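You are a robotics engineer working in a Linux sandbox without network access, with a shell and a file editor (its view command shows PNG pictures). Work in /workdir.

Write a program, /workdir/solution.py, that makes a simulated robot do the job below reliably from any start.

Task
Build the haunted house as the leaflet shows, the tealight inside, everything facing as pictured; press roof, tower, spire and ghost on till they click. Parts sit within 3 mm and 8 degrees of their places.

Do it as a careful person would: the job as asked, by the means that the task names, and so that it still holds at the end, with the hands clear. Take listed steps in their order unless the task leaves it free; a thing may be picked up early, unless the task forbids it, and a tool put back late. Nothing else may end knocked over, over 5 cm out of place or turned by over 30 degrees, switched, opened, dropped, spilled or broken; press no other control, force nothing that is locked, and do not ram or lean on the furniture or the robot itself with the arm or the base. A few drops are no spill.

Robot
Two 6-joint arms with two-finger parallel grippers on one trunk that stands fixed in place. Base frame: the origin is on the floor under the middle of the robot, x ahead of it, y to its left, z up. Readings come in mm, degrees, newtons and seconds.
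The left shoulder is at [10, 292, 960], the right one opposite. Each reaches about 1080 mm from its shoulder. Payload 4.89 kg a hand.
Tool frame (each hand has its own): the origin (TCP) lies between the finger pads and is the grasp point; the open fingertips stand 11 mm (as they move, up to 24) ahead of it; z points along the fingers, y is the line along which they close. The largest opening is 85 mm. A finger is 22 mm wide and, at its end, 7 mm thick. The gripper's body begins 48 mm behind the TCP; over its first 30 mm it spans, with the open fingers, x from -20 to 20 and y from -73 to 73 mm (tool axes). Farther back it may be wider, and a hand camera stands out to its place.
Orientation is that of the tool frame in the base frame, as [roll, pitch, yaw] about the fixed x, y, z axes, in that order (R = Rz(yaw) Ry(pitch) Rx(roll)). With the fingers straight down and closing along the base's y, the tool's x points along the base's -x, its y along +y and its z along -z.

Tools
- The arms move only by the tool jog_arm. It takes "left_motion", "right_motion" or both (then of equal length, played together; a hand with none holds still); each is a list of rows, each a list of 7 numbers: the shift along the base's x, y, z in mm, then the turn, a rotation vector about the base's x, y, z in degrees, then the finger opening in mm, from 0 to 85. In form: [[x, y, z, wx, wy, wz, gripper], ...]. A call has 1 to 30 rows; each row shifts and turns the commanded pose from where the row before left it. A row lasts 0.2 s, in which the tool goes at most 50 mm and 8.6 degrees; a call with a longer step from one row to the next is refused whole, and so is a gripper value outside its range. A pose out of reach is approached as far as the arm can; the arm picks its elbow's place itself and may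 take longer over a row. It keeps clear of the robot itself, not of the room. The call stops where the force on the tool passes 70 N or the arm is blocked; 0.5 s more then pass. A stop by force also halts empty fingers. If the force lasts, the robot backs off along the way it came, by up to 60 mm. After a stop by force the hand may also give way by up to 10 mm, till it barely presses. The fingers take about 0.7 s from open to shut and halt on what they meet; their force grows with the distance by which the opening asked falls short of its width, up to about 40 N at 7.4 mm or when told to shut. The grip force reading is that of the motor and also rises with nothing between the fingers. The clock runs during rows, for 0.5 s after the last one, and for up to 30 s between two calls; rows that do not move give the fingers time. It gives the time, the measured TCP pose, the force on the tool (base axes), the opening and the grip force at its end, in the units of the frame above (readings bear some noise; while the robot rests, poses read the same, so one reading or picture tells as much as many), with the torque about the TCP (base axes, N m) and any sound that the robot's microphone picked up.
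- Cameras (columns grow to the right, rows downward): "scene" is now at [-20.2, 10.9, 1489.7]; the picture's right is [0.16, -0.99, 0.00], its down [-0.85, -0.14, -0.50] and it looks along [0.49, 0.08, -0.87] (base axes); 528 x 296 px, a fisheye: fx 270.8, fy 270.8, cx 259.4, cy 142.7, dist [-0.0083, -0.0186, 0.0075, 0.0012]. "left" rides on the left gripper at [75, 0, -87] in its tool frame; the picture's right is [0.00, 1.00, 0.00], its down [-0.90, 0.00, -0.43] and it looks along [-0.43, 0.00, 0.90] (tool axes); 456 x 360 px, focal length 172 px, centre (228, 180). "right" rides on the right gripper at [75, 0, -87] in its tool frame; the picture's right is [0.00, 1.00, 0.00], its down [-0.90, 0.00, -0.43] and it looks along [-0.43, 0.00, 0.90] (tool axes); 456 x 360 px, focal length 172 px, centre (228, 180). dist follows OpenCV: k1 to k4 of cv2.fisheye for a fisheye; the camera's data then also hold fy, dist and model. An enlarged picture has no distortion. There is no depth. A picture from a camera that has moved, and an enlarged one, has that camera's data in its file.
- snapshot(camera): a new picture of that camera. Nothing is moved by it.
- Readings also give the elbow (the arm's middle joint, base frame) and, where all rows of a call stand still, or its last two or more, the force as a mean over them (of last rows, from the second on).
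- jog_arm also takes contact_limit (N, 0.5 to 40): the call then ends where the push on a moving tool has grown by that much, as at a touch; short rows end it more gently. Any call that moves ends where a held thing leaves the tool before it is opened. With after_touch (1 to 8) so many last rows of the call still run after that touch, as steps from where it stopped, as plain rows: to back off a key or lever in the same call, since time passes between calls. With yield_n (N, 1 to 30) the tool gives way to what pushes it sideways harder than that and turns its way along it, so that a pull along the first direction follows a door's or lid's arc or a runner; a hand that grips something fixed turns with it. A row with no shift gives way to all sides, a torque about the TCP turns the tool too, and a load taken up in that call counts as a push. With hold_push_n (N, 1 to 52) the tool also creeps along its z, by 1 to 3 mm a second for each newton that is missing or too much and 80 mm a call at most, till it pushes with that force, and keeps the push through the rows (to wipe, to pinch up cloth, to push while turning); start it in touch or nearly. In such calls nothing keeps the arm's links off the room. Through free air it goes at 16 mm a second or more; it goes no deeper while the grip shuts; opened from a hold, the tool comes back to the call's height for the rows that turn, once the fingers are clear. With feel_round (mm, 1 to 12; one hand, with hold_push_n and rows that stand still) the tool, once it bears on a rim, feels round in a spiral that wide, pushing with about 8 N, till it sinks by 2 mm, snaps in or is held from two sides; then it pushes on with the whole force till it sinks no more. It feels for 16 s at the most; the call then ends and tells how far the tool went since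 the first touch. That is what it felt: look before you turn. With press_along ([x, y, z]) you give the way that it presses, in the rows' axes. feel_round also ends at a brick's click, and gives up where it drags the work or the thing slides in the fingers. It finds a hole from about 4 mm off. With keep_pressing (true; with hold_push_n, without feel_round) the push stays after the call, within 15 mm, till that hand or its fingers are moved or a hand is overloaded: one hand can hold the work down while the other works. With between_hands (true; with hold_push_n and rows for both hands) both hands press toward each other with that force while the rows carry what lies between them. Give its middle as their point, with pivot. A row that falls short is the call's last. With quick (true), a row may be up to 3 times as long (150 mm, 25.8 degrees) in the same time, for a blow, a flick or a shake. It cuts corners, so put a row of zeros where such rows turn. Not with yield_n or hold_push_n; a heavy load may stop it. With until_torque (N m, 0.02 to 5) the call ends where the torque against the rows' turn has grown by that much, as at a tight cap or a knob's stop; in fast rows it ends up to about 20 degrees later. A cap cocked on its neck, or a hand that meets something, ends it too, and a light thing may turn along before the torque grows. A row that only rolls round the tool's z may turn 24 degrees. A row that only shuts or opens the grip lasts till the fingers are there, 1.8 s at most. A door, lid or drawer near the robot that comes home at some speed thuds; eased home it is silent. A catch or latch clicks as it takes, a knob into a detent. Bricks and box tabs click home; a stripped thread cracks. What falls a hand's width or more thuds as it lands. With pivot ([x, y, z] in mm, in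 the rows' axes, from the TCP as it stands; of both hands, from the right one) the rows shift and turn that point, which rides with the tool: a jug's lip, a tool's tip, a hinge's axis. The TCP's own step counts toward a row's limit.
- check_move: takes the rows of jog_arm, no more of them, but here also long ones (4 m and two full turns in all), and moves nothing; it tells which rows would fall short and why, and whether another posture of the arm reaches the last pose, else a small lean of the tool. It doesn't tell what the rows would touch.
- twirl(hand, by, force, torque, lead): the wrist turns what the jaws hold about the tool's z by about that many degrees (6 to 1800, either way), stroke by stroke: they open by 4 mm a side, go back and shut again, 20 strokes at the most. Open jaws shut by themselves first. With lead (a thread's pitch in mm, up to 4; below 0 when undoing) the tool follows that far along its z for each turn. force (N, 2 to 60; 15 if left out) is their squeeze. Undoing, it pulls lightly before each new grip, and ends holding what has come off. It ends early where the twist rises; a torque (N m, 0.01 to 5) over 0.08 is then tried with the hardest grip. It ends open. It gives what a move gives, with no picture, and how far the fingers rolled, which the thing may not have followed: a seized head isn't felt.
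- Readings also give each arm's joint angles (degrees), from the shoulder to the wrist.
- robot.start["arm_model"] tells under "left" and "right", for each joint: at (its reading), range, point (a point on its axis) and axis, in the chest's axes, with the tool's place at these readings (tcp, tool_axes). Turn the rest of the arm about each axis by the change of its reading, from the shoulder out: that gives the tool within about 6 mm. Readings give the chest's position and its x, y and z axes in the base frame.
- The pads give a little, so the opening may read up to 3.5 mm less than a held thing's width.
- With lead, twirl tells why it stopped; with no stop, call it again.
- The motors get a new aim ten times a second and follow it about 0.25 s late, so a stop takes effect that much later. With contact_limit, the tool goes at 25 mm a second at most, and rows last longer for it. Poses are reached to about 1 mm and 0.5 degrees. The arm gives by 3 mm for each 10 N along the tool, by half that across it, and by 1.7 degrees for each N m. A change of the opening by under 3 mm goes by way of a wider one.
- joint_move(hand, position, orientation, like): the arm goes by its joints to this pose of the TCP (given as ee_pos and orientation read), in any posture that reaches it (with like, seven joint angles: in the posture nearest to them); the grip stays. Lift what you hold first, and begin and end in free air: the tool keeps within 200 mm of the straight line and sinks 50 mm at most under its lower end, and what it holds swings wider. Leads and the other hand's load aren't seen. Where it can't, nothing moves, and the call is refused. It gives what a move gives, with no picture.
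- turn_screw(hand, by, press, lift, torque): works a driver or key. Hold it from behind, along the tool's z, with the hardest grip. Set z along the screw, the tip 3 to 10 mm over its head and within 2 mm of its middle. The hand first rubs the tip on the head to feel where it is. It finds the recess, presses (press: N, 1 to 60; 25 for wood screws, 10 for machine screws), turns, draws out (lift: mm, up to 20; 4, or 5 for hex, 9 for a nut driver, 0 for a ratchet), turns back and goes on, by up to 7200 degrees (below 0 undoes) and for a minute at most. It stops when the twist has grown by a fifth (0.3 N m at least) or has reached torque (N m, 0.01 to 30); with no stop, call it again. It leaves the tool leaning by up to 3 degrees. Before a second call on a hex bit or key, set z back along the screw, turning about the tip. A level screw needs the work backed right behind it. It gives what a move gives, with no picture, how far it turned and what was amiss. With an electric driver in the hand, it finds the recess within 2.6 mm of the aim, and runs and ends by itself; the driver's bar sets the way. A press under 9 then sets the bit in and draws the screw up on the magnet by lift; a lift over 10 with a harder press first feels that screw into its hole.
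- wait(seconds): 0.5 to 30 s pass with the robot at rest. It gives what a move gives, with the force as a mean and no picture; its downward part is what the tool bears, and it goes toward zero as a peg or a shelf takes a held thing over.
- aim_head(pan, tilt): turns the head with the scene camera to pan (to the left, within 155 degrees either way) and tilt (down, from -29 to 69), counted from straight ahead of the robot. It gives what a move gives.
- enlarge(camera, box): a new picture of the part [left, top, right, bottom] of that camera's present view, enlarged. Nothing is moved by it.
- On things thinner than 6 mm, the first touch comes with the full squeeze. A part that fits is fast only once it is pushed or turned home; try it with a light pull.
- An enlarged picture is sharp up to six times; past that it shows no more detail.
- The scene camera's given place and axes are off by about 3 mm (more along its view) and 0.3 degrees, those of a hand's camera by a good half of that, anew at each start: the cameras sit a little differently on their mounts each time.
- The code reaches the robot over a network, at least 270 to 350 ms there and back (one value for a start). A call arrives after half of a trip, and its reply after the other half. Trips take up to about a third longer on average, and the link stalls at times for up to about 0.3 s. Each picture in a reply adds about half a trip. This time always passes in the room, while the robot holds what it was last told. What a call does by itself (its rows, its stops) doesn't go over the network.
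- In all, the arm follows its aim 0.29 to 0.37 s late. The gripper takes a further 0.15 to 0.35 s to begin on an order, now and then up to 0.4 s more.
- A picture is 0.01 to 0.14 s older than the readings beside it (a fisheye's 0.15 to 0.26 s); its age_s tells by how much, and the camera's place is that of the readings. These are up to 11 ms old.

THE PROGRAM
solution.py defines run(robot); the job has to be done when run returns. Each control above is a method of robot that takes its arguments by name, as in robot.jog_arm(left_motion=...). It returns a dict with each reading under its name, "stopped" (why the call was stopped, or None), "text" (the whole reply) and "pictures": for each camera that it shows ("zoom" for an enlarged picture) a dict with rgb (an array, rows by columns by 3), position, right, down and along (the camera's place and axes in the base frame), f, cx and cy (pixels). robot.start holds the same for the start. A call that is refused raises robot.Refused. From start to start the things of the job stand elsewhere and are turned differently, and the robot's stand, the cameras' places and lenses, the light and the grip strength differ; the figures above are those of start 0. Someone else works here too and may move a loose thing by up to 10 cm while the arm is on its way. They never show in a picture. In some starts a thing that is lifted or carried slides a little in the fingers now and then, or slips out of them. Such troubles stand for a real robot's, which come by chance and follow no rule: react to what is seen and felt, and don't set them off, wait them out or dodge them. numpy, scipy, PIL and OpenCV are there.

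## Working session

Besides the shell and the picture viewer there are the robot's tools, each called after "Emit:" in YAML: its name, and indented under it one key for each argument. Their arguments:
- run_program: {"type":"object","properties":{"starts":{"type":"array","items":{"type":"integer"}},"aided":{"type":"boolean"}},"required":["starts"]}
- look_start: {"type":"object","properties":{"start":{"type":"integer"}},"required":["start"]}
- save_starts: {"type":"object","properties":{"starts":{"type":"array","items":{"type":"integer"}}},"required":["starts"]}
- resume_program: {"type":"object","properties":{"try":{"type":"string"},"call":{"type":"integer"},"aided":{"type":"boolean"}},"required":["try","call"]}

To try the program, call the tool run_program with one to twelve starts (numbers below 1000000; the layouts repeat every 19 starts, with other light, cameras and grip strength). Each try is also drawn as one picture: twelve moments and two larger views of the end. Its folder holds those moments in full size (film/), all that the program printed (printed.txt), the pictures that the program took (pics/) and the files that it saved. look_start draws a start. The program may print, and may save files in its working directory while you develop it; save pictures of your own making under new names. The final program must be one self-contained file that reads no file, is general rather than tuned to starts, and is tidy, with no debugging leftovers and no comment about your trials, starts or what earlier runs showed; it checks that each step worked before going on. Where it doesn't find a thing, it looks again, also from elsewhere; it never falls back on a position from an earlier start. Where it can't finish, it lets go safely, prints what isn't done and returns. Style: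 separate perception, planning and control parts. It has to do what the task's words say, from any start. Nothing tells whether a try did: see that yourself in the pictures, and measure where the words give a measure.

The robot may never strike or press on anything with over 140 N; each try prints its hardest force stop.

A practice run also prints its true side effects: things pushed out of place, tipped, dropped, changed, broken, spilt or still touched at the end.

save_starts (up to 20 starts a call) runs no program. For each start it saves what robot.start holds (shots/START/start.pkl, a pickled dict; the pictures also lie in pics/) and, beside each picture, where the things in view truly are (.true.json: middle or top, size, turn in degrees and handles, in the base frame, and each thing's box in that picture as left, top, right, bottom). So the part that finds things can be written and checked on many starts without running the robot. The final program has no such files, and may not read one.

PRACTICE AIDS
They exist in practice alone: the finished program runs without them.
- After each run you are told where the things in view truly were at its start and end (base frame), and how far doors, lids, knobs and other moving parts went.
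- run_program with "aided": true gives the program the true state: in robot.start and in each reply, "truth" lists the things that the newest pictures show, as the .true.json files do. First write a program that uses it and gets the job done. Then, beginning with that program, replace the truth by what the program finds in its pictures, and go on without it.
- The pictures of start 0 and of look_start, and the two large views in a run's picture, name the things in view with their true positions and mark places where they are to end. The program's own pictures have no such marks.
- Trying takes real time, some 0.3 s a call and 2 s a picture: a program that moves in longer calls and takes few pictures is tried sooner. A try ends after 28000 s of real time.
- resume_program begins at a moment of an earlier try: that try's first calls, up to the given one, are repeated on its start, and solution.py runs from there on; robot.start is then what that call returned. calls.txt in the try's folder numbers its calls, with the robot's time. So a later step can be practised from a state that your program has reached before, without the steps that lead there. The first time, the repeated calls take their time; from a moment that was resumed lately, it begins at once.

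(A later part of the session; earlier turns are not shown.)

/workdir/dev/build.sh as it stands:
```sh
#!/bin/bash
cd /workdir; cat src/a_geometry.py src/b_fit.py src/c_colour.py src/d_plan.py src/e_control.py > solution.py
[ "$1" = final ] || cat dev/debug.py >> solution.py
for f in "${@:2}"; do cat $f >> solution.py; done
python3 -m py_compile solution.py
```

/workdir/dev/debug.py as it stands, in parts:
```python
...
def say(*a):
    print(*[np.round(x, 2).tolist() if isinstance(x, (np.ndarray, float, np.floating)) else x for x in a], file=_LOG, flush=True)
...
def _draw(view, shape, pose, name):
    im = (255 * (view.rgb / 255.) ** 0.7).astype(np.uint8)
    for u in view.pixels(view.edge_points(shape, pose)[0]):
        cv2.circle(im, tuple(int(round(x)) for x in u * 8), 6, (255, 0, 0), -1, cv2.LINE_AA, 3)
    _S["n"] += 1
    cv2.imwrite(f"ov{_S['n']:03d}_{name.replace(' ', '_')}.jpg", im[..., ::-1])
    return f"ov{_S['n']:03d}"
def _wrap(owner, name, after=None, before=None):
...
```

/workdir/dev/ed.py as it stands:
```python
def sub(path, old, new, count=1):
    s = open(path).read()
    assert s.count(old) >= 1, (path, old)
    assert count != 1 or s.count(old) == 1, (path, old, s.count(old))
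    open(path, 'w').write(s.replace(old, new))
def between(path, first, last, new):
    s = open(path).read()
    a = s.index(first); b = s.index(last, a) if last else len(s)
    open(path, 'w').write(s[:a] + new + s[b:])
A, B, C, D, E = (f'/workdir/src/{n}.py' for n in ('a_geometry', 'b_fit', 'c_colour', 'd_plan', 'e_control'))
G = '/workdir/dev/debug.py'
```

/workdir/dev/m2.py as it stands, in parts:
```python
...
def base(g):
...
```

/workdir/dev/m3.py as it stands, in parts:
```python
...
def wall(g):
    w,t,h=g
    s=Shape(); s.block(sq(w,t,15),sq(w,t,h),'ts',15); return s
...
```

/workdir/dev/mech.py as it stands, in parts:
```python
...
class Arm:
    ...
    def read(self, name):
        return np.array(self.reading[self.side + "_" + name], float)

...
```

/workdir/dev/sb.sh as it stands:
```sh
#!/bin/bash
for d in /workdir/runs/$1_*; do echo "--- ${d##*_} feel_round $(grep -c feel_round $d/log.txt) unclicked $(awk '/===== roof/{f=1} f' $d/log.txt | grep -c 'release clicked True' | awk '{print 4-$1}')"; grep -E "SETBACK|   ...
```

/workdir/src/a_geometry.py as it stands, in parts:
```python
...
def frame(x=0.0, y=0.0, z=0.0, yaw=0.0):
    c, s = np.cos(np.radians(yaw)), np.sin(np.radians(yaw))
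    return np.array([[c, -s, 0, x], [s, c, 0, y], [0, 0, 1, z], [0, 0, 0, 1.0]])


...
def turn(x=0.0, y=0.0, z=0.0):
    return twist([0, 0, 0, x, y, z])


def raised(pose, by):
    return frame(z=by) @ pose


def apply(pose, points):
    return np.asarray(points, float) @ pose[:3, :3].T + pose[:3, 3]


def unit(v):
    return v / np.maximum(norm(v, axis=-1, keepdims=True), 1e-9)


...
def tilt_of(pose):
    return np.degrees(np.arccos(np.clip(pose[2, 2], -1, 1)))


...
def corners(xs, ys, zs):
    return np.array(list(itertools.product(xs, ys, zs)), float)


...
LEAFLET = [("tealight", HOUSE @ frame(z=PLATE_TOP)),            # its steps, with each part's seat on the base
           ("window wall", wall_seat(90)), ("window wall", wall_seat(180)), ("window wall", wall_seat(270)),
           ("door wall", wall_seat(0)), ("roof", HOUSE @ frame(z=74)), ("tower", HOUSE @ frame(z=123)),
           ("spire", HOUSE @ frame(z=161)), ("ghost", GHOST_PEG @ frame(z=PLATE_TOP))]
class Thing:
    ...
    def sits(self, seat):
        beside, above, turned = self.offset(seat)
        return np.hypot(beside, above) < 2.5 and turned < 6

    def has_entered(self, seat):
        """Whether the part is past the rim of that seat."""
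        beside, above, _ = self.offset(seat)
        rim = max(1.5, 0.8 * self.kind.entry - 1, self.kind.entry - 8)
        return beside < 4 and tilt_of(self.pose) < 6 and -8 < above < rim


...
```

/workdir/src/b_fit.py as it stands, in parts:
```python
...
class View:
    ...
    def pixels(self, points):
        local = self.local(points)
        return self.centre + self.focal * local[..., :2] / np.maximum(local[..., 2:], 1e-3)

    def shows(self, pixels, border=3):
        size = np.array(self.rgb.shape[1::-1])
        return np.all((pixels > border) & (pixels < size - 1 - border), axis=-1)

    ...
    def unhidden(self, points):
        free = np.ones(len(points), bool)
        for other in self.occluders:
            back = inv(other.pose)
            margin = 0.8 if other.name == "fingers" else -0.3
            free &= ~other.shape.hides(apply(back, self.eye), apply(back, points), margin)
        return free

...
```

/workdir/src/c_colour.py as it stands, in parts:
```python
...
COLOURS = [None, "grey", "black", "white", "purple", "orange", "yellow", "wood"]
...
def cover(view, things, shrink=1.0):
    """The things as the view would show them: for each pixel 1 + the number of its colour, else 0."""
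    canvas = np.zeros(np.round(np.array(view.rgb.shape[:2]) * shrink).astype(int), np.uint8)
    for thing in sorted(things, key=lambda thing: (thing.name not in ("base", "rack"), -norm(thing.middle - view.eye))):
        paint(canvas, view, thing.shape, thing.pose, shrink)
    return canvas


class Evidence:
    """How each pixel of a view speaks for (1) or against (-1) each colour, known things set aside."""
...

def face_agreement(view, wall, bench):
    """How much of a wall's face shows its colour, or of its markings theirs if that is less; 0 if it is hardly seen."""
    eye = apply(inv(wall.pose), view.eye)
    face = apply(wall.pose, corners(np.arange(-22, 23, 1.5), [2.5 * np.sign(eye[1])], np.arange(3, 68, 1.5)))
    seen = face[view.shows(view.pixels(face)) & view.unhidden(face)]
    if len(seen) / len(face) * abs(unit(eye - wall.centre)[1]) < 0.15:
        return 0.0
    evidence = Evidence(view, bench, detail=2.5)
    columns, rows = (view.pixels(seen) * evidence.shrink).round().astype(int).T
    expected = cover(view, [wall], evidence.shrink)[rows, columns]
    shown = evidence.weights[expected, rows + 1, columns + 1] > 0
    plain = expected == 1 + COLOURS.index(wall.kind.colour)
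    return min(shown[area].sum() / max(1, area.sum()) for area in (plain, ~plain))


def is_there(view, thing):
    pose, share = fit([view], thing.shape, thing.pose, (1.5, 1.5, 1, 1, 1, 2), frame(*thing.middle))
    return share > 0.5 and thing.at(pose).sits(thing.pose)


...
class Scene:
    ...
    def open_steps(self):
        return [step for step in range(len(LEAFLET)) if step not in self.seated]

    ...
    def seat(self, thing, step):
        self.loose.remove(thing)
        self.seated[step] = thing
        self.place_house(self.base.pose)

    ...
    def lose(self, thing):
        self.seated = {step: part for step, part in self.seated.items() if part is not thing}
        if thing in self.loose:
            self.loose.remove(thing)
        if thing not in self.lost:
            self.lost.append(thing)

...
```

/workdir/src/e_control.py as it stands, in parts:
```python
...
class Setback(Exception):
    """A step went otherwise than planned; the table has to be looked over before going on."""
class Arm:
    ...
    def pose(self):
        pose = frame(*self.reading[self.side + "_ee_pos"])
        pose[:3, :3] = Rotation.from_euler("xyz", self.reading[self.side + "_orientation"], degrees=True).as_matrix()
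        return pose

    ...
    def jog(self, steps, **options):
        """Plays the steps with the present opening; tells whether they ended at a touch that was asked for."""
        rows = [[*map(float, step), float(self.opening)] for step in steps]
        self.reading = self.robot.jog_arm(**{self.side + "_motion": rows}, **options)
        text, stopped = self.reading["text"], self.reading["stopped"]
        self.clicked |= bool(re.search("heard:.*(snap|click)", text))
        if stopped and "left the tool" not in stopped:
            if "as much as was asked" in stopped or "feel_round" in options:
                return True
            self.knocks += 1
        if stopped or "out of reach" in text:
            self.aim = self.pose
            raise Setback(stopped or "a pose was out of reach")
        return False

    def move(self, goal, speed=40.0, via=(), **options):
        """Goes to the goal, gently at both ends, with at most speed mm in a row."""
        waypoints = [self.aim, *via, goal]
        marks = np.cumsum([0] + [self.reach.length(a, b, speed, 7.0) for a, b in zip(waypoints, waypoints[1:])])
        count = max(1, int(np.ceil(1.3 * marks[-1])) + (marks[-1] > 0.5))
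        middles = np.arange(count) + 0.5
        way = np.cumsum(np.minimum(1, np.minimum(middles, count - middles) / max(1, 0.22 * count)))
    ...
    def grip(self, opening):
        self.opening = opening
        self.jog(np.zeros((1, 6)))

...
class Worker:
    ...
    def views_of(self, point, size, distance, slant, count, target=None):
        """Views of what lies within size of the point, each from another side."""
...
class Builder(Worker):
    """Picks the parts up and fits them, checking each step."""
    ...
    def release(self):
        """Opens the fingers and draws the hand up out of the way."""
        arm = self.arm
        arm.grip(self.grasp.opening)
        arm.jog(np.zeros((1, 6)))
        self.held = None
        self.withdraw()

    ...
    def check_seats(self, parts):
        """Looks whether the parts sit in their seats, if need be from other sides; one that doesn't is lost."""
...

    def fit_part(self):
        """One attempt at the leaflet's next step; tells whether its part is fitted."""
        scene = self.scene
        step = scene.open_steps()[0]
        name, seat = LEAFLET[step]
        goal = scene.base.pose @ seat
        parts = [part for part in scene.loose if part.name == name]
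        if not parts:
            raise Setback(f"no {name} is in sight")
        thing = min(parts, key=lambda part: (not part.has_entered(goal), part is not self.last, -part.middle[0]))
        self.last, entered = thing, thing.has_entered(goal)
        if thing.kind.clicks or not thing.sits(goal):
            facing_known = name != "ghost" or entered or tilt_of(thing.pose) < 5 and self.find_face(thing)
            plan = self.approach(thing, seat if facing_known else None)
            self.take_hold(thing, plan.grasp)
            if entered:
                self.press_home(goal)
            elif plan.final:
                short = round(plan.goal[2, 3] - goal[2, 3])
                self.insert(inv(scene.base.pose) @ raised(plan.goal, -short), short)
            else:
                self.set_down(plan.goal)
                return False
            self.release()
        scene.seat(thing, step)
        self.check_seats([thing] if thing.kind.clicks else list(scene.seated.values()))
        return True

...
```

View /workdir/pics/m.png

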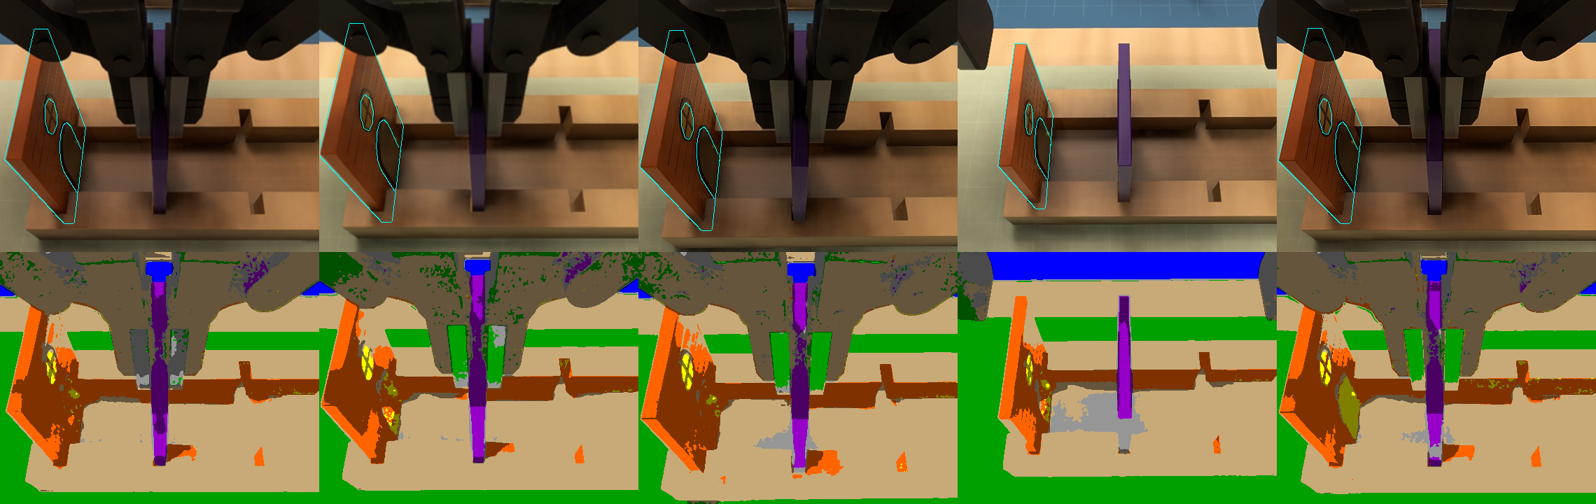

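```bash
cd /workdir && python3 - <<'EOF'
exec(open('/workdir/dev/ed.py').read())
between(C, "def face_agreement(", "def is_there(", '''def colour_agreement(view, wall, bench):
    """How much of a wall's face shows its colour, or of its windows theirs if that is less; 0 if it is hardly seen."""
    eye = apply(inv(wall.pose), view.eye)
    face = apply(wall.pose, corners(np.arange(-22, 23, 1.5), [2.5 * np.sign(eye[1])], np.arange(3, 68, 1.5)))
    seen = face[view.shows(view.pixels(face)) & view.unhidden(face)]
    if len(seen) / len(face) * abs(unit(eye - wall.centre)[1]) < 0.15:
        return 0.0
    evidence = Evidence(view, bench, detail=2.5)
    columns, rows = (view.pixels(seen) * evidence.shrink).round().astype(int).T
    expected = cover(view, [wall], evidence.shrink)[rows, columns]
    shown = evidence.weights[expected, rows + 1, columns + 1] > 0
    areas = [expected == 1 + COLOURS.index(colour) for colour in (wall.kind.colour, "yellow")]
    return min(shown[area].sum() / max(1, area.sum()) for area in areas)


''')
sub(E, '''    def fit_part(self):''', '''    def check_wall(self, wall):
        """A wall that the hand has not guided all the way down has to show its face between the posts."""
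        views = self.views_of(wall.middle, wall.radius + 10, 200, 35, 4, wall)
        if not any(is_there(view, wall) and colour_agreement(view, wall, self.scene.bench) > 0.55 for view in views):
            self.scene.lose(wall)
            raise Setback(f"the {wall.name} is not in its seat")

    def fit_part(self):''')
sub(E, '''        self.last, entered = thing, thing.has_entered(goal)
''', '''        self.last, entered, guided = thing, thing.has_entered(goal), False
''')
sub(E, '''                return False
            self.release()
        scene.seat(thing, step)
        self.check_seats([thing] if thing.kind.clicks else list(scene.seated.values()))
''', '''                return False
            guided = thing.sits(scene.base.pose @ seat)
            self.release()
        scene.seat(thing, step)
        self.check_seats([thing] if thing.kind.clicks else list(scene.seated.values()))
        if "wall" in name and not guided:
            self.check_wall(thing)
''')
open(G, 'a').write('''_wrap(_G, "colour_agreement", lambda r, v, w, b: say("  colours", w.name, r, _draw(v, w.shape, w.pose, "colours")))
''')
EOF
cat dev/sab2.py; grep -h -B1 "left the tool" runs/02[7-9]_*/log.txt runs/030_*/log.txt runs/033_*/log.txt | grep "jog" | sed 's/TOUCH.*//' | cut -c1-110
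```

```text
# ---- development only: drops some parts once, near the house ----
_dropped = set(); _carry = Builder.carry; _SAB = []
def _sab(self, goal, height):
    step = self.scene.open_steps()[0]
    if not _SAB:
        rng = np.random.default_rng(int(abs(self.scene.base.pose[0, 3] * 1000))); _SAB.extend([rng.integers(1, 5), 5, rng.integers(6, 9)])
    if step not in _dropped and step in _SAB and goal[2, 3] > self.scene.bench.height + 8 and tilt_of(goal) < 3:
        _dropped.add(step); arm = self.arm
        rng = np.random.default_rng(int(abs(goal[0, 3] * 100)) + step)
        arm.move(raised(arm.aim, 6), 4)
        self.held.pose = self.held_pose()
        route = self.planner.route(arm.aim, raised(goal, height) @ inv(self.held.pose) @ arm.pose, arm.width, self.held)
        for w in route[:-1]: arm.move(w, 25)
        d = rng.uniform(10, 80); f = max(0.1, 1 - d / norm(route[-1][:2, 3] - route[-2][:2, 3]))
        poses = arm.reach.between(route[-2], route[-1], np.linspace(0, f, int(f * arm.reach.length(route[-2], route[-1], 25, 7)) + 4))
        rows = [[*(b[:3, 3] - a[:3, 3]), *untwist(b @ inv(a))[3:], 0.0] for a, b in zip(poses, poses[1:])][:30]
        for row in rows[-2:]: row[6] = min(85.0, self.grasp.width + 12.0)
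        arm.reading = self.robot.jog_arm(right_motion=[[float(x) for x in r] for r in rows]); arm.aim = arm.pose; self.robot.wait(seconds=1); arm.grip(0)
        raise Setback(f"TEST drop {self.held.name} at {d:.0f}")
    _carry(self, goal, height)
Builder.carry = _sab
    jog 448.1 {} [658.3 -318.1 892.3 yaw -29.6 tilt 18.9] [-0.4, -0.7, 0.9] 0.0 
    jog 650.3 {} [793.7 -433.6 901.1 yaw -87.0 tilt 9.5] [0.3, 0.5, 0.3] 0.2 
    jog 176.2 {'contact_limit': 5} [753.6 -274.9 826.0 yaw -3.4 tilt 10.1] [0.3, 0.2, -0.1] 0.0 
    jog 184.4 {} [674.7 -188.7 903.4 yaw 90.3 tilt 0.0] [0.4, 0.0, 0.1] 0.0 
    jog 331.1 {} [688.9 -137.9 899.9 yaw 89.7 tilt 0.4] [-0.8, 0.2, 0.2] 0.0 
    jog 613.9 {} [844.2 -376.9 876.6 yaw -0.2 tilt 0.0] [-0.3, -1.0, -0.1] 0.0 
    jog 687.8 {} [839.5 -401.3 908.8 yaw 0.0 tilt 0.2] [-0.3, -0.9, -0.2] 0.0 
    jog 274.2 {} [683.2 -88.6 903.0 yaw 89.7 tilt 0.2] [0.1, 0.4, 0.3] 0.1 
    jog 482.0 {} [692.9 -282.7 912.7 yaw 71.2 tilt 0.6] [-0.1, 0.0, 0.0] 0.1 
    jog 746.4 {} [631.6 -310.8 920.6 yaw -16.0 tilt 0.3] [0.4, 0.4, -0.6] 0.0 
    jog 869.7 {} [521.9 -131.2 906.5 yaw 0.3 tilt 0.4] [0.2, -1.1, 0.1] 0.1 
    jog 504.4 {} [564.3 -501.6 910.0 yaw -19.6 tilt 0.2] [0.2, 0.1, 0.1] 0.0 
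    jog 246.9 {} [484.0 -186.7 911.5 yaw -41.0 tilt 0.2] [0.1, 0.0, 0.0] 0.0 
    jog 705.0 {} [598.9 -211.0 934.2 yaw 3.4 tilt 0.2] [-0.5, 0.9, 0.3] 0.3 
    jog 94.9 {} [590.4 -78.5 874.0 yaw -0.1 tilt 0.2] [-0.5, 0.1, 0.0] 0.0 
    jog 363.9 {} [734.0 -87.5 895.2 yaw 89.7 tilt 0.4] [-1.1, 0.0, 0.8] 0.1 
    jog 355.1 {} [739.1 -86.4 883.8 yaw 89.6 tilt 0.2] [0.2, 0.5, 0.9] 0.0 
    jog 441.2 {} [592.5 -563.1 845.6 yaw -45.0 tilt 0.1] [-0.1, -1.3, -0.5] 0.2 
    jog 129.6 {} [725.4 -280.7 885.9 yaw -17.5 tilt 10.2] [-0.2, 0.2, -0.8] 0.0 
    jog 509.0 {} [881.9 -405.9 901.8 yaw -4.9 tilt 0.4] [-0.3, -0.4, -0.2] 0.0 
    jog 106.1 {} [683.2 -295.9 875.0 yaw -37.8 tilt 0.4] [0.6, -0.2, 0.8] 0.0 
    jog 473.0 {} [683.1 -88.8 903.1 yaw 89.9 tilt 0.2] [0.2, 0.2, 0.2] 0.0 
    jog 681.0 {} [750.9 -366.2 883.7 yaw 42.7 tilt 6.5] [0.3, 0.2, 0.0] 0.3 
    jog 327.4 {} [683.3 -87.4 902.4 yaw 89.9 tilt 0.1] [-0.8, -1.0, 0.5] 0.0 
    jog 469.0 {} [639.0 -86.7 898.3 yaw 90.1 tilt 0.4] [0.5, -0.3, 0.1] 0.0 
    jog 363.2 {} [765.7 -228.4 911.4 yaw 44.8 tilt 0.1] [-0.5, 1.3, 1.2] 0.0 
    jog 422.4 {} [713.4 -314.1 992.5 yaw -14.3 tilt 1.9] [-0.1, 0.4, -0.5] 32.6 
    jog 748.9 {} [747.3 -369.5 880.9 yaw 81.6 tilt 0.6] [0.3, 0.2, 0.4] 12.6 
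    jog 461.8 {} [537.9 -263.3 924.4 yaw -29.3 tilt 0.3] [0.8, 1.0, -0.5] 22.1 
    jog 621.4 {} [657.8 -448.9 799.1 yaw -38.8 tilt 17.2] [-0.1, -0.4, -0.2] 12.3 
```

```bash
cd /workdir && dev/build.sh dev
```

```text
(no output)
```

Emit:
run_program:
  starts: [89,95]

```text
start 89: the program ran to its end; ended at 967 s after 448 calls; force stops 0; side effects: none; picture: runs/035_start89/film.png
truly, at the start (base frame, mm): house base middle [853.0, -283.0, 780.0], turned -5.0 degrees; door wall middle [739.0, -88.0, 778.0], turned -90.0 degrees; window wall middle [784.0, -88.0, 778.0], turned -90.0 degrees; window wall middle [829.0, -88.0, 778.0], turned -90.0 degrees; window wall middle [874.0, -88.0, 778.0], turned -90.0 degrees; battery tealight middle [614.0, -244.0, 757.0], turned 126.0 degrees; house roof middle [794.0, -460.0, 768.0], turned 179.0 degrees; house tower middle [881.0, -406.0, 762.0], turned -5.0 degrees; tower spire middle [705.0, -211.0, 770.0], turned -124.0 degrees; yard ghost middle [786.0, -173.0, 761.0], turned 76.0 degrees; grinning pumpkin middle [686.0, 72.0, 755.0], turned -76.0 degrees; top hat middle [681.0, 157.0, 753.0], turned -90.0 degrees; raven middle [660.0, 234.0, 757.0], turned -102.0 degrees; toy candle middle [788.0, 102.0, 770.0], turned -90.0 degrees; picket fence middle [831.0, 64.0, 766.0], turned -90.0 degrees; picket fence middle [831.0, 140.0, 766.0], turned -90.0 degrees
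truly, at the end (base frame, mm): house base middle [851.0, -282.0, 780.0], turned -5.0 degrees; door wall middle [825.0, -303.0, 785.0], turned 175.0 degrees; window wall middle [795.0, -267.0, 785.0], turned -95.0 degrees; window wall middle [831.0, -237.0, 785.0], turned 175.0 degrees; window wall middle [861.0, -273.0, 785.0], turned 85.0 degrees; battery tealight middle [828.0, -271.0, 767.0], turned 141.0 degrees; house roof middle [828.0, -270.0, 842.0], turned 175.0 degrees; house tower middle [828.0, -270.0, 885.0], turned -5.0 degrees; tower spire middle [828.0, -270.0, 931.0], turned -130.0 degrees; yard ghost middle [900.0, -317.0, 771.0], turned -4.0 degrees; raven middle [660.0, 234.0, 757.0], turned -102.0 degrees
The haunted house is built.

start 95: the program ran to its end; ended at 710 s after 358 calls; force stops 0; side effects: none; picture: runs/035_start95/film.png
truly, at the start (base frame, mm): house base middle [837.0, -216.0, 780.0], turned -1.0 degrees; door wall middle [689.0, -88.0, 778.0], turned -90.0 degrees; window wall middle [734.0, -88.0, 778.0], turned -90.0 degrees; window wall middle [779.0, -88.0, 778.0], turned -90.0 degrees; window wall middle [824.0, -88.0, 778.0], turned -90.0 degrees; battery tealight middle [588.0, -78.0, 757.0], turned 43.0 degrees; house roof middle [654.0, -205.0, 768.0], turned 57.0 degrees; house tower middle [677.0, -343.0, 762.0], turned -53.0 degrees; tower spire middle [611.0, -398.0, 770.0], turned 178.0 degrees; yard ghost middle [547.0, -154.0, 761.0], turned -19.0 degrees; top hat middle [631.0, 157.0, 753.0], turned -90.0 degrees; grinning pumpkin middle [636.0, 72.0, 755.0], turned -76.0 degrees; raven middle [610.0, 234.0, 757.0], turned -102.0 degrees; toy candle middle [738.0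, 102.0, 770.0], turned -90.0 degrees; picket fence middle [781.0, 140.0, 766.0], turned -90.0 degrees; picket fence middle [781.0, 64.0, 766.0], turned -90.0 degrees
truly, at the end (base frame, mm): house base middle [836.0, -217.0, 780.0], turned -1.0 degrees; door wall middle [812.0, -239.0, 785.0], turned 179.0 degrees; window wall middle [779.0, -206.0, 785.0], turned -91.0 degrees; window wall middle [813.0, -173.0, 785.0], turned 179.0 degrees; battery tealight middle [813.0, -207.0, 767.0], turned 41.0 degrees; house roof middle [812.0, -206.0, 842.0], turned 88.0 degrees; house tower middle [812.0, -206.0, 885.0], turned -91.0 degrees; tower spire middle [812.0, -206.0, 931.0], turned 179.0 degrees; yard ghost middle [887.0, -248.0, 771.0], turned -1.0 degrees; raven middle [610.0, 234.0, 757.0], turned -102.0 degrees; top hat middle [631.0, 157.0, 753.0], turned -90.0 degrees; grinning pumpkin middle [636.0, 72.0, 755.0], turned -76.0 degrees
The haunted house is built.
```

```bash
cd /workdir && dev/sb.sh 035; cp -r src old/src_035; cat > dev/sab3.py <<'EOF'

# ---- development only: drops two walls once, over the rack or just past it ----
_dropped = set(); _carry = Builder.carry; _SAB = []
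def _sab(self, goal, height):
    step = self.scene.open_steps()[0]
    if not _SAB:
        rng = np.random.default_rng(int(abs(self.scene.base.pose[0, 3] * 1000))); _SAB.extend([rng.integers(1, 3), rng.integers(3, 5)])
    if step not in _dropped and step in _SAB and goal[2, 3] > self.scene.bench.height + 8 and tilt_of(goal) < 3:
        _dropped.add(step); arm = self.arm
        rng = np.random.default_rng(int(abs(goal[0, 3] * 100)) + step)
        arm.move(raised(arm.aim, 6), 4)
        arm.move(raised(arm.aim, rng.uniform(40, 95)), 25)
        d = rng.uniform(-1, 1, 2) * (7, 14) - (0, 6)
        arm.move(frame(*d) @ arm.aim @ turn(z=rng.uniform(-8, 8)), 25)
        arm.grip(20); self.robot.wait(seconds=1); arm.grip(0)
        raise Setback(f"TEST drop {self.held.name} at {d.round()}")
    _carry(self, goal, height)
Builder.carry = _sab
del LEAFLET[5:]
EOF
dev/build.sh dev dev/sab3.py
```

```text
--- start89 feel_round 0 unclicked 0
!!! SETBACK 80.0 the tealight is not where it was
  locate tealight 2.1s ('[655.2 -154.1 740.0 yaw 0.0 tilt 0.0]', [655.2, -154.1, 757.0]
!!! SETBACK 284.4 stopped in row 6 (right hand): the held thing left the tool
  locate window wall 3.8s ('[828.4 -88.1 743.4 yaw 89.9 tilt 3.6]', [826.2, -88.0, 778.3]
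!!! SETBACK 788.8 stopped in row 12 (right hand): the held thing left the tool
  locate ghost 5.2s ('[784.6 -171.9 740.0 yaw 26.9 tilt 0.0]', [784.6, -171.9, 760.4]
--- start95 feel_round 0 unclicked 0
!!! SETBACK 212.1 stopped in row 7 (right hand): the held thing left the tool
  locate window wall 4.0s ('[778.7 -87.6 743.4 yaw 89.9 tilt 0.0]', [778.7, -87.6, 778.4]
```

Emit:
run_program:
  starts: [0,2,4,5,6,7]
  aided: true

```text
start 0: the program ran to its end; ended at 861 s after 379 calls; force stops 0; side effects: none; picture: runs/036_start0/film.png
truly, at the start (base frame, mm): house base middle [837.0, -216.0, 780.0], turned -1.0 degrees; door wall middle [689.0, -88.0, 778.0], turned -90.0 degrees; window wall middle [734.0, -88.0, 778.0], turned -90.0 degrees; window wall middle [779.0, -88.0, 778.0], turned -90.0 degrees; window wall middle [824.0, -88.0, 778.0], turned -90.0 degrees; battery tealight middle [588.0, -78.0, 757.0], turned 43.0 degrees; house roof middle [654.0, -205.0, 768.0], turned 57.0 degrees; house tower middle [677.0, -343.0, 762.0], turned -53.0 degrees; tower spire middle [611.0, -398.0, 770.0], turned 178.0 degrees; yard ghost middle [547.0, -154.0, 761.0], turned -19.0 degrees; grinning pumpkin middle [636.0, 72.0, 755.0], turned -76.0 degrees; toy candle middle [738.0, 102.0, 770.0], turned -90.0 degrees; top hat middle [631.0, 157.0, 753.0], turned -90.0 degrees; picket fence middle [781.0, 64.0, 766.0], turned -90.0 degrees; picket fence middle [781.0, 140.0, 766.0], turned -90.0 degrees; grave cross middle [836.0, 64.0, 779.0], turned -90.0 degrees
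truly, at the end (base frame, mm): house base middle [863.0, -381.0, 780.0], turned -8.0 degrees; door wall middle [836.0, -400.0, 785.0], turned 172.0 degrees; window wall middle [808.0, -363.0, 785.0], turned 82.0 degrees; window wall middle [845.0, -335.0, 785.0], turned 172.0 degrees; window wall middle [873.0, -372.0, 785.0], turned -98.0 degrees; battery tealight middle [840.0, -367.0, 767.0], turned 35.0 degrees; house roof middle [654.0, -205.0, 768.0], turned 57.0 degrees; house tower middle [677.0, -343.0, 762.0], turned -53.0 degrees; tower spire middle [611.0, -398.0, 770.0], turned 178.0 degrees; yard ghost middle [547.0, -154.0, 761.0], turned -19.0 degrees; raven middle [610.0, 234.0, 757.0], turned -102.0 degrees; top hat middle [631.0, 157.0, 753.0], turned -90.0 degrees
The haunted house is built.
CHECK ok

start 2: the program ran to its end; ended at 784 s after 353 calls; force stops 0; side effects: none; picture: runs/036_start2/film.png
truly, at the start (base frame, mm): house base middle [770.0, -286.0, 780.0], turned -4.0 degrees; door wall middle [739.0, -138.0, 778.0], turned -90.0 degrees; window wall middle [784.0, -138.0, 778.0], turned -90.0 degrees; window wall middle [829.0, -138.0, 778.0], turned -90.0 degrees; window wall middle [874.0, -138.0, 778.0], turned -90.0 degrees; battery tealight middle [952.0, -186.0, 757.0], turned 146.0 degrees; house roof middle [755.0, -513.0, 768.0], turned 20.0 degrees; house tower middle [956.0, -387.0, 762.0], turned -54.0 degrees; tower spire middle [621.0, -138.0, 770.0], turned -177.0 degrees; yard ghost middle [912.0, -576.0, 761.0], turned 109.0 degrees; grinning pumpkin middle [686.0, 22.0, 755.0], turned -76.0 degrees; top hat middle [681.0, 107.0, 753.0], turned -90.0 degrees; raven middle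 [660.0, 184.0, 757.0], turned -102.0 degrees; toy candle middle [788.0, 52.0, 770.0], turned -90.0 degrees; picket fence middle [831.0, 14.0, 766.0], turned -90.0 degrees; picket fence middle [831.0, 90.0, 766.0], turned -90.0 degrees
truly, at the end (base frame, mm): house base middle [769.0, -284.0, 780.0], turned -5.0 degrees; door wall middle [744.0, -305.0, 785.0], turned 176.0 degrees; window wall middle [713.0, -269.0, 785.0], turned 85.0 degrees; window wall middle [749.0, -239.0, 785.0], turned 176.0 degrees; window wall middle [779.0, -275.0, 785.0], turned -95.0 degrees; battery tealight middle [747.0, -271.0, 767.0], turned 142.0 degrees; house roof middle [755.0, -513.0, 768.0], turned 20.0 degrees; house tower middle [956.0, -387.0, 762.0], turned -54.0 degrees; tower spire middle [621.0, -138.0, 770.0], turned -177.0 degrees; yard ghost middle [912.0, -576.0, 761.0], turned 109.0 degrees; raven middle [660.0, 184.0, 757.0], turned -102.0 degrees
The haunted house is built.
CHECK ok

start 4: the program ran to its end; ended at 695 s after 326 calls; force stops 0; side effects: none; picture: runs/036_start4/film.png
truly, at the start (base frame, mm): house base middle [735.0, -320.0, 780.0], turned 92.0 degrees; door wall middle [688.0, -188.0, 778.0], turned -90.0 degrees; window wall middle [733.0, -188.0, 778.0], turned -90.0 degrees; window wall middle [778.0, -188.0, 778.0], turned -90.0 degrees; window wall middle [823.0, -188.0, 778.0], turned -90.0 degrees; battery tealight middle [610.0, -175.0, 757.0], turned 158.0 degrees; house roof middle [776.0, -534.0, 768.0], turned 0.0 degrees; house tower middle [592.0, -493.0, 762.0], turned 70.0 degrees; tower spire middle [643.0, -597.0, 770.0], turned -119.0 degrees; yard ghost middle [931.0,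 -334.0, 761.0], turned 0.0 degrees; grinning pumpkin middle [636.0, -28.0, 755.0], turned -76.0 degrees; top hat middle [631.0, 57.0, 753.0], turned -90.0 degrees; toy candle middle [738.0, 2.0, 770.0], turned -90.0 degrees; raven middle [610.0, 134.0, 757.0], turned -102.0 degrees; picket fence middle [781.0, -36.0, 766.0], turned -90.0 degrees; picket fence middle [781.0, 40.0, 766.0], turned -90.0 degrees
truly, at the end (base frame, mm): house base middle [735.0, -318.0, 780.0], turned 91.0 degrees; door wall middle [758.0, -342.0, 785.0], turned 91.0 degrees; window wall middle [726.0, -375.0, 785.0], turned -179.0 degrees; window wall middle [692.0, -343.0, 785.0], turned 91.0 degrees; window wall middle [725.0, -309.0, 785.0], turned -179.0 degrees; battery tealight middle [726.0, -342.0, 767.0], turned 138.0 degrees; house roof middle [776.0, -534.0, 768.0], turned 0.0 degrees; house tower middle [592.0, -493.0, 762.0], turned 70.0 degrees; tower spire middle [643.0, -597.0, 770.0], turned -119.0 degrees; yard ghost middle [931.0, -334.0, 761.0], turned 0.0 degrees; raven middle [610.0, 134.0, 757.0], turned -102.0 degrees
The haunted house is built.
CHECK ok

start 5: the program ran to its end; ended at 569 s after 267 calls; force stops 0; side effects: none; picture: runs/036_start5/film.png
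truly, at the start (base frame, mm): house base middle [788.0, -233.0, 780.0], turned -163.0 degrees; door wall middle [638.0, -88.0, 778.0], turned -90.0 degrees; window wall middle [683.0, -88.0, 778.0], turned -90.0 degrees; window wall middle [728.0, -88.0, 778.0], turned -90.0 degrees; window wall middle [773.0, -88.0, 778.0], turned -90.0 degrees; battery tealight middle [542.0, -43.0, 757.0], turned 109.0 degrees; house roof middle [604.0, -244.0, 768.0], turned -149.0 degrees; house tower middle [610.0, -391.0, 762.0], turned 100.0 degrees; tower spire middle [729.0, -389.0, 770.0], turned -93.0 degrees; yard ghost middle [684.0, -497.0, 761.0], turned 4.0 degrees; toy candle middle [688.0, 102.0, 770.0], turned -90.0 degrees; picket fence middle [731.0, 64.0, 766.0], turned -90.0 degrees; grinning pumpkin middle [586.0, 72.0, 755.0], turned -76.0 degrees; grave cross middle [786.0, 64.0, 779.0], turned -90.0 degrees; picket fence middle [731.0, 140.0, 766.0], turned -90.0 degrees; top hat middle [581.0, 157.0, 753.0], turned -90.0 degrees
truly, at the end (base frame, mm): house base middle [788.0, -233.0, 780.0], turned -163.0 degrees; door wall middle [805.0, -204.0, 785.0], turned -163.0 degrees; window wall middle [846.0, -226.0, 785.0], turned -73.0 degrees; window wall middle [824.0, -267.0, 785.0], turned -163.0 degrees; window wall middle [783.0, -245.0, 785.0], turned 107.0 degrees; battery tealight middle [814.0, -235.0, 767.0], turned 96.0 degrees; house roof middle [604.0, -244.0, 768.0], turned -149.0 degrees; house tower middle [610.0, -391.0, 762.0], turned 100.0 degrees; tower spire middle [729.0, -389.0, 770.0], turned -93.0 degrees; yard ghost middle [684.0, -497.0, 761.0], turned 4.0 degrees; raven middle [560.0, 234.0, 757.0], turned -102.0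 degrees; graveyard plinth middle [701.0, 307.0, 771.0], turned -90.0 degrees; top hat middle [581.0, 157.0, 753.0], turned -90.0 degrees; grinning pumpkin middle [586.0, 72.0, 755.0], turned -76.0 degrees
The haunted house is built.
CHECK ok

start 6: the program ran to its end; ended at 818 s after 355 calls; force stops 0; side effects: none; picture: runs/036_start6/film.png
truly, at the start (base frame, mm): house base middle [765.0, -259.0, 780.0], turned -144.0 degrees; door wall middle [739.0, -88.0, 778.0], turned -90.0 degrees; window wall middle [784.0, -88.0, 778.0], turned -90.0 degrees; window wall middle [829.0, -88.0, 778.0], turned -90.0 degrees; window wall middle [874.0, -88.0, 778.0], turned -90.0 degrees; battery tealight middle [880.0, -7.0, 757.0], turned 169.0 degrees; house roof middle [869.0, -436.0, 768.0], turned -151.0 degrees; house tower middle [911.0, -214.0, 762.0], turned -119.0 degrees; tower spire middle [629.0, -415.0, 770.0], turned -124.0 degrees; yard ghost middle [599.0, -332.0, 761.0], turned 136.0 degrees; raven middle [660.0, 234.0, 757.0], turned -102.0 degrees
truly, at the end (base frame, mm): house base middle [764.0, -259.0, 780.0], turned -144.0 degrees; door wall middle [770.0, -227.0, 785.0], turned -144.0 degrees; window wall middle [816.0, -234.0, 785.0], turned -54.0 degrees; window wall middle [809.0, -280.0, 785.0], turned -144.0 degrees; window wall middle [763.0, -273.0, 785.0], turned 126.0 degrees; battery tealight middle [789.0, -254.0, 767.0], turned 130.0 degrees; house roof middle [869.0, -436.0, 768.0], turned -151.0 degrees; house tower middle [911.0, -214.0, 762.0], turned -119.0 degrees; tower spire middle [629.0, -415.0, 770.0], turned -124.0 degrees; yard ghost middle [599.0, -332.0, 761.0], turned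 136.0 degrees; raven middle [660.0, 234.0, 757.0], turned -102.0 degrees
The haunted house is built.
CHECK ok

start 7: the program ran to its end; ended at 960 s after 430 calls; force stops 0; side effects: none; picture: runs/036_start7/film.png
truly, at the start (base frame, mm): house base middle [740.0, -269.0, 780.0], turned -84.0 degrees; door wall middle [739.0, -88.0, 778.0], turned -90.0 degrees; window wall middle [784.0, -88.0, 778.0], turned -90.0 degrees; window wall middle [829.0, -88.0, 778.0], turned -90.0 degrees; window wall middle [874.0, -88.0, 778.0], turned -90.0 degrees; battery tealight middle [795.0, -408.0, 757.0], turned 92.0 degrees; house roof middle [894.0, -309.0, 768.0], turned -74.0 degrees; house tower middle [655.0, -102.0, 762.0], turned 156.0 degrees; tower spire middle [656.0, -490.0, 770.0], turned 126.0 degrees; yard ghost middle [823.0, -524.0, 761.0], turned 40.0 degrees; grinning pumpkin middle [686.0, 72.0, 755.0], turned -76.0 degrees; top hat middle [681.0, 157.0, 753.0], turned -90.0 degrees; toy candle middle [788.0, 102.0, 770.0], turned -90.0 degrees; raven middle [660.0, 234.0, 757.0], turned -102.0 degrees; picket fence middle [831.0, 64.0, 766.0], turned -90.0 degrees; picket fence middle [831.0, 140.0, 766.0], turned -90.0 degrees
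truly, at the end (base frame, mm): house base middle [740.0, -271.0, 780.0], turned -84.0 degrees; door wall middle [715.0, -249.0, 785.0], turned 96.0 degrees; window wall middle [744.0, -213.0, 785.0], turned 6.0 degrees; window wall middle [780.0, -242.0, 785.0], turned 96.0 degrees; window wall middle [752.0, -278.0, 785.0], turned 6.0 degrees; battery tealight middle [748.0, -246.0, 767.0], turned 143.0 degrees; house roof middle [894.0, -309.0, 768.0], turned -74.0 degrees; house tower middle [655.0, -102.0, 762.0], turned 156.0 degrees; tower spire middle [656.0, -490.0, 770.0], turned 126.0 degrees; yard ghost middle [823.0, -524.0, 761.0], turned 40.0 degrees; raven middle [660.0, 234.0, 757.0], turned -102.0 degrees
The haunted house is built.
CHECK ok
```

```bash
cd /workdir; dev/build.sh final; dev/sb.sh 036 | cut -c1-125; grep -h "  colours" runs/036_*/log.txt | tr '\n' ';'; echo; grep -E "rest base|=====|SETBACK|standing base|TOUCH" runs/036_start0/log.txt | cut -c1-150
```

```text
--- start0 feel_round 1 unclicked 4
!!! SETBACK 159.3 TEST drop window wall at [ 5. -9.]
  locate window wall 3.7s ('[827.8 -119.7 788.1 yaw -101.9 tilt 89.8]', [825.7, -84.7, 788.3]
  locate window wall 4.0s ('[856.6 -410.9 767.3 yaw 30.7 tilt 89.6]', [825.4, -395.0, 767.5]
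!!! SETBACK 501.0 TEST drop window wall at [3. 2.]
  locate window wall 3.8s ('[734.3 -96.2 759.1 yaw 89.7 tilt 42.2]', [710.9, -94.4, 785.0]
!!! SETBACK 718.0 the base is not where it was
  locate door wall 3.3s ('[819.6 -397.6 810.6 yaw -178.1 tilt 35.6]', [839.9, -396.0, 839.0]
--- start2 feel_round 0 unclicked 4
!!! SETBACK 208.5 TEST drop window wall at [ 1. -1.]
  locate window wall 2.9s ('[909.3 -291.8 741.6 yaw -85.9 tilt 79.6]', [874.9, -294.4, 747.9]
!!! SETBACK 352.1 TEST drop window wall at [  3. -18.]
  locate window wall 3.5s ('[763.2 -157.3 763.8 yaw -168.0 tilt 72.8]', [762.4, -123.8, 774.1]
  locate window wall 3.1s ('[649.3 -442.9 743.2 yaw -140.2 tilt 90.7]', [626.9, -416.0, 742.7]
!!! SETBACK 681.3 the door wall is not in its seat
  locate door wall 3.4s ('[764.8 -307.4 813.5 yaw 10.1 tilt 46.0]', [740.5, -300.7, 837.8]
--- start4 feel_round 0 unclicked 4
!!! SETBACK 89.1 stopped in row 8 (right hand): the held thing left the tool
  locate tealight 2.2s ('[610.4 -176.0 740.7 yaw -0.0 tilt 0.0]', [610.4, -176.0, 757.7]
!!! SETBACK 219.4 stopped in row 7 (right hand): the held thing left the tool
  locate window wall 3.2s ('[823.3 -189.0 743.7 yaw 90.3 tilt 0.0]', [823.3, -189.0, 778.7]
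!!! SETBACK 366.4 stopped in row 5 (right hand): the held thing left the tool
  locate window wall 3.2s ('[778.8 -188.3 743.7 yaw 90.0 tilt 0.0]', [778.8, -188.3, 778.7]
!!! SETBACK 572.8 TEST drop door wall at [  6. -10.]
  locate door wall 2.8s ('[694.2 -207.5 760.8 yaw -90.0 tilt 40.8]', [693.0, -184.6, 787.3]
--- start5 feel_round 0 unclicked 4
!!! SETBACK 229.0 TEST drop window wall at [  6. -18.]
  locate window wall 3.0s ('[735.4 -111.4 765.5 yaw -90.0 tilt 53.5]', [735.4, -83.2, 786.3]
!!! SETBACK 380.8 TEST drop window wall at [-7. -5.]
  locate window wall 3.5s ('[680.3 -93.2 763.5 yaw 88.8 tilt 90.0]', [715.3, -93.9, 763.5]
--- start6 feel_round 1 unclicked 4
!!! SETBACK 182.0 TEST drop window wall at [  5. -13.]
  locate window wall 3.4s ('[879.2 -29.2 768.4 yaw 110.4 tilt 90.5]', [881.4, 5.7, 768.1]
  locate ghost 4.7s ('[598.6 -332.6 739.7 yaw 31.9 tilt 0.0]', [598.6, -332.6, 760.0]
  locate window wall 4.0s ('[631.3 -82.5 769.0 yaw -90.9 tilt 90.9]', [633.6, -47.6, 768.4]
!!! SETBACK 534.9 TEST drop window wall at [1. 4.]
  locate window wall 3.3s ('[802.0 -100.5 775.6 yaw 166.3 tilt 116.0]', [792.9, -130.6, 760.3]
  locate window wall 3.2s ('[645.2 -82.2 741.9 yaw 164.9 tilt 89.9]', [636.1, -116.0, 742.0]
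--- start7 feel_round 0 unclicked 4
!!! SETBACK 95.9 stopped in row 17 (right hand): the held thing left the tool
  locate tealight 2.6s ('[737.1 -342.4 768.9 yaw 161.9 tilt 90.9]', [742.4, -326.3, 768.6]
  locate tealight 1.9s ('[622.5 -388.3 740.0 yaw 0.0 tilt 0.0]', [622.5, -388.3, 756.9]
!!! SETBACK 227.6 the tealight is not where it was
  locate tealight 2.1s ('[594.3 -316.6 740.0 yaw -0.0 tilt 0.0]', [594.3, -316.6, 756.9]
!!! SETBACK 350.0 TEST drop window wall at [2. 2.]
  locate window wall 3.3s ('[796.1 3.4 742.8 yaw 83.7 tilt 90.7]', [830.8, -0.5, 742.3]
  locate window wall 3.5s ('[625.0 -429.2 741.8 yaw -6.0 tilt 88.9]', [628.7, -394.4, 742.5]
!!! SETBACK 677.2 TEST drop window wall at [ -0. -12.]
  locate window wall 3.5s ('[705.7 -21.6 741.3 yaw -57.1 tilt 89.1]', [735.0, -2.6, 741.9]
  locate window wall 3.2s ('[598.0 -415.1 741.6 yaw -56.9 tilt 89.0]', [627.3, -395.9, 742.2]
  colours window wall 0.81 ov038;  colours window wall 0.81 ov069;  colours door wall 0.94 ov100;  colours window wall 0.79 ov036;  colours window wall 0.72 ov064;  colours window wall 0.79 ov037;  colours window wall 0.85 ov037;  colours window wall 0.72 ov057;  colours window wall 0.82 ov080;  colours window wall 0.8 ov060;  colours window wall 0.8 ov099;
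  standing base 0.84 [835.1 -215.8 740.0 yaw -1.3 tilt 0.0] 0.9s
  rest base [835.5 -215.5 740.0 yaw -1.2 tilt 0.0] share 0.83 moved [0.33, 0.26, 0.0] 0.08 ov001 [([837.0, -216.0, 780.0], -1.0, 0)]
===== tealight 67.0
  rest base [836.6 -216.0 740.0 yaw -1.1 tilt 0.0] share 0.89 moved [-0.15, -0.13, -0.0] -0.02 ov007 [([837.0, -216.0, 780.0], -1.0, 0)]
  rest base [836.8 -216.0 740.0 yaw -1.2 tilt 0.0] share 0.94 moved [0.18, 0.08, 0.0] -0.02 ov009 [([837.0, -216.0, 780.0], -1.0, 0)]
    jog 121.2 {'contact_limit': 5} [812.4 -205.0 779.5 yaw -1.5 tilt 0.2] [0.7, 0.4, 0.7] 36.9 TOUCH []
  rest base [836.8 -216.0 740.0 yaw -1.1 tilt 0.0] share 0.92 moved [0.07, -0.01, 0.0] 0.02 ov010 [([837.0, -216.0, 780.0], -1.0, 0)]
===== window wall 128.8
!!! SETBACK 159.3 TEST drop window wall at [ 5. -9.]
  standing base 0.81 [837.2 -215.5 740.0 yaw -1.0 tilt 0.0] 1.4s
===== window wall 200.5
    jog 287.0 {'contact_limit': 3} [805.2 -384.5 789.9 yaw -26.8 tilt 0.5] [0.2, -0.2, 0.2] 4.7 TOUCH []
===== window wall 320.6
  rest base [836.7 -215.7 740.0 yaw -1.1 tilt 0.0] share 0.99 moved [-0.16, 0.23, 0.0] 0.04 ov033 [([837.0, -216.0, 780.0], -1.0, 0)]
  rest base [835.7 -215.0 740.0 yaw -1.2 tilt 0.0] share 0.96 moved [-1.0, 0.78, 0.0] -0.09 ov034 [([836.0, -215.0, 780.0], -1.0, 0)]
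===== window wall 399.3
  rest base [835.5 -215.0 740.0 yaw -1.1 tilt 0.0] share 0.92 moved [-0.13, -0.06, 0.0] 0.06 ov043 [([836.0, -215.0, 780.0], -1.0, 0)]
    jog 458.3 {'contact_limit': 5} [812.6 -171.2 824.2 yaw -1.0 tilt 0.4] [0.2, 0.7, 0.9] 4.9 TOUCH []
    jog 460.7 {'contact_limit': 8} [813.7 -171.6 824.0 yaw -1.0 tilt 0.5] [-0.4, 0.8, 1.3] 4.9 TOUCH []
  rest base [835.1 -214.6 740.0 yaw -0.8 tilt 0.0] share 0.97 moved [-0.46, 0.45, 0.0] 0.32 ov044 [([836.0, -215.0, 780.0], -1.0, 0)]
===== window wall 468.8
!!! SETBACK 501.0 TEST drop window wall at [3. 2.]
  standing base 0.6 [835.4 -214.3 740.0 yaw -0.4 tilt 0.0] 1.5s
===== window wall 547.1
  rest base [835.0 -214.7 740.0 yaw -0.9 tilt 0.0] share 0.92 moved [-0.11, -0.1, -0.0] -0.06 ov059 [([836.0, -215.0, 780.0], -1.0, 0)]
  rest base [835.0 -214.7 740.0 yaw -0.9 tilt 0.0] share 0.93 moved [0.04, -0.05, -0.0] -0.02 ov061 [([836.0, -215.0, 780.0], -1.0, 0)]
  rest base [833.3 -214.6 740.0 yaw -1.5 tilt 0.0] share 0.95 moved [-1.74, 0.07, -0.0] -0.58 ov062 [([834.0, -215.0, 780.0], -1.0, 0)]
===== door wall 642.5
  rest base [833.4 -214.7 740.0 yaw -1.5 tilt 0.0] share 0.9 moved [0.17, -0.1, 0.0] -0.07 ov074 [([834.0, -215.0, 780.0], -1.0, 0)]
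    jog 690.5 {'contact_limit': 5} [810.9 -239.3 893.9 yaw -1.5 tilt 0.6] [-0.4, -0.8, 0.4] 4.8 TOUCH []
  rest base [833.2 -214.6 740.0 yaw -1.6 tilt 0.0] share 0.9 moved [-0.2, 0.17, 0.0] -0.04 ov076 [([834.0, -215.0, 780.0], -1.0, 0)]
    jog 703.8 {'contact_limit': 5} [824.3 -239.5 897.1 yaw -1.5 tilt 8.8] [0.4, 0.3, 1.6] 4.8 TOUCH []
    jog 714.8 {'hold_push_n': 10, 'feel_round': 4, 'press_along': [0, 0, -1]} [819.2 -237.3 882.9 yaw -1.6 tilt 8.9] [-0.5, 0.0, 1.0] 4.8 TOUCH ['the 
  rest base [832.1 -215.5 740.0 yaw 0.1 tilt 0.0] share 0.38 moved [-1.16, -0.89, 0.0] 1.72 ov078 [([832.0, -219.0, 814.0], -1.0, 5)]
  standing base -0.0 [839.2 -214.2 740.0 yaw 0.9 tilt 0.0] 0.3s
  rest base [832.9 -214.3 740.0 yaw 1.2 tilt 0.0] share 0.33 moved [-0.37, 0.28, -0.0] 2.74 ov079 [([832.0, -219.0, 814.0], -1.0, 5)]
  standing base 0.01 [838.7 -213.1 740.0 yaw -0.6 tilt 0.0] 0.3s
!!! SETBACK 718.0 the base is not where it was
    jog 736.9 {'contact_limit': 5} [844.4 -397.1 888.8 yaw -1.4 tilt 9.7] [-0.8, 1.0, -0.2] 4.8 TOUCH []
  standing base 0.52 [862.4 -382.3 740.0 yaw -8.3 tilt 0.0] 2.2s
===== door wall 776.5
  rest base [862.1 -382.0 740.0 yaw -8.1 tilt 0.0] share 0.94 moved [-0.29, 0.25, 0.0] 0.15 ov090 [([863.0, -382.0, 780.0], -8.0, 0)]
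    jog 820.3 {'contact_limit': 5} [826.5 -398.7 891.5 yaw -7.3 tilt 35.9] [0.8, -0.6, 0.9] 4.9 TOUCH []
  rest base [861.9 -382.1 740.0 yaw -8.1 tilt 0.0] share 0.93 moved [-0.25, -0.07, -0.0] -0.01 ov092 [([863.0, -382.0, 780.0], -8.0, 0)]
    jog 840.1 {'contact_limit': 5} [824.5 -398.5 870.6 yaw -7.8 tilt 38.3] [0.2, 0.4, -2.1] 4.9 TOUCH []
    jog 842.8 {'contact_limit': 8} [823.2 -398.9 868.9 yaw -7.4 tilt 38.7] [0.7, 1.4, -0.2] 4.9 TOUCH []
  rest base [862.4 -380.8 740.0 yaw -7.9 tilt 0.0] share 0.93 moved [0.5, 1.28, 0.0] 0.23 ov093 [([863.0, -381.0, 780.0], -8.0, 0)]
```

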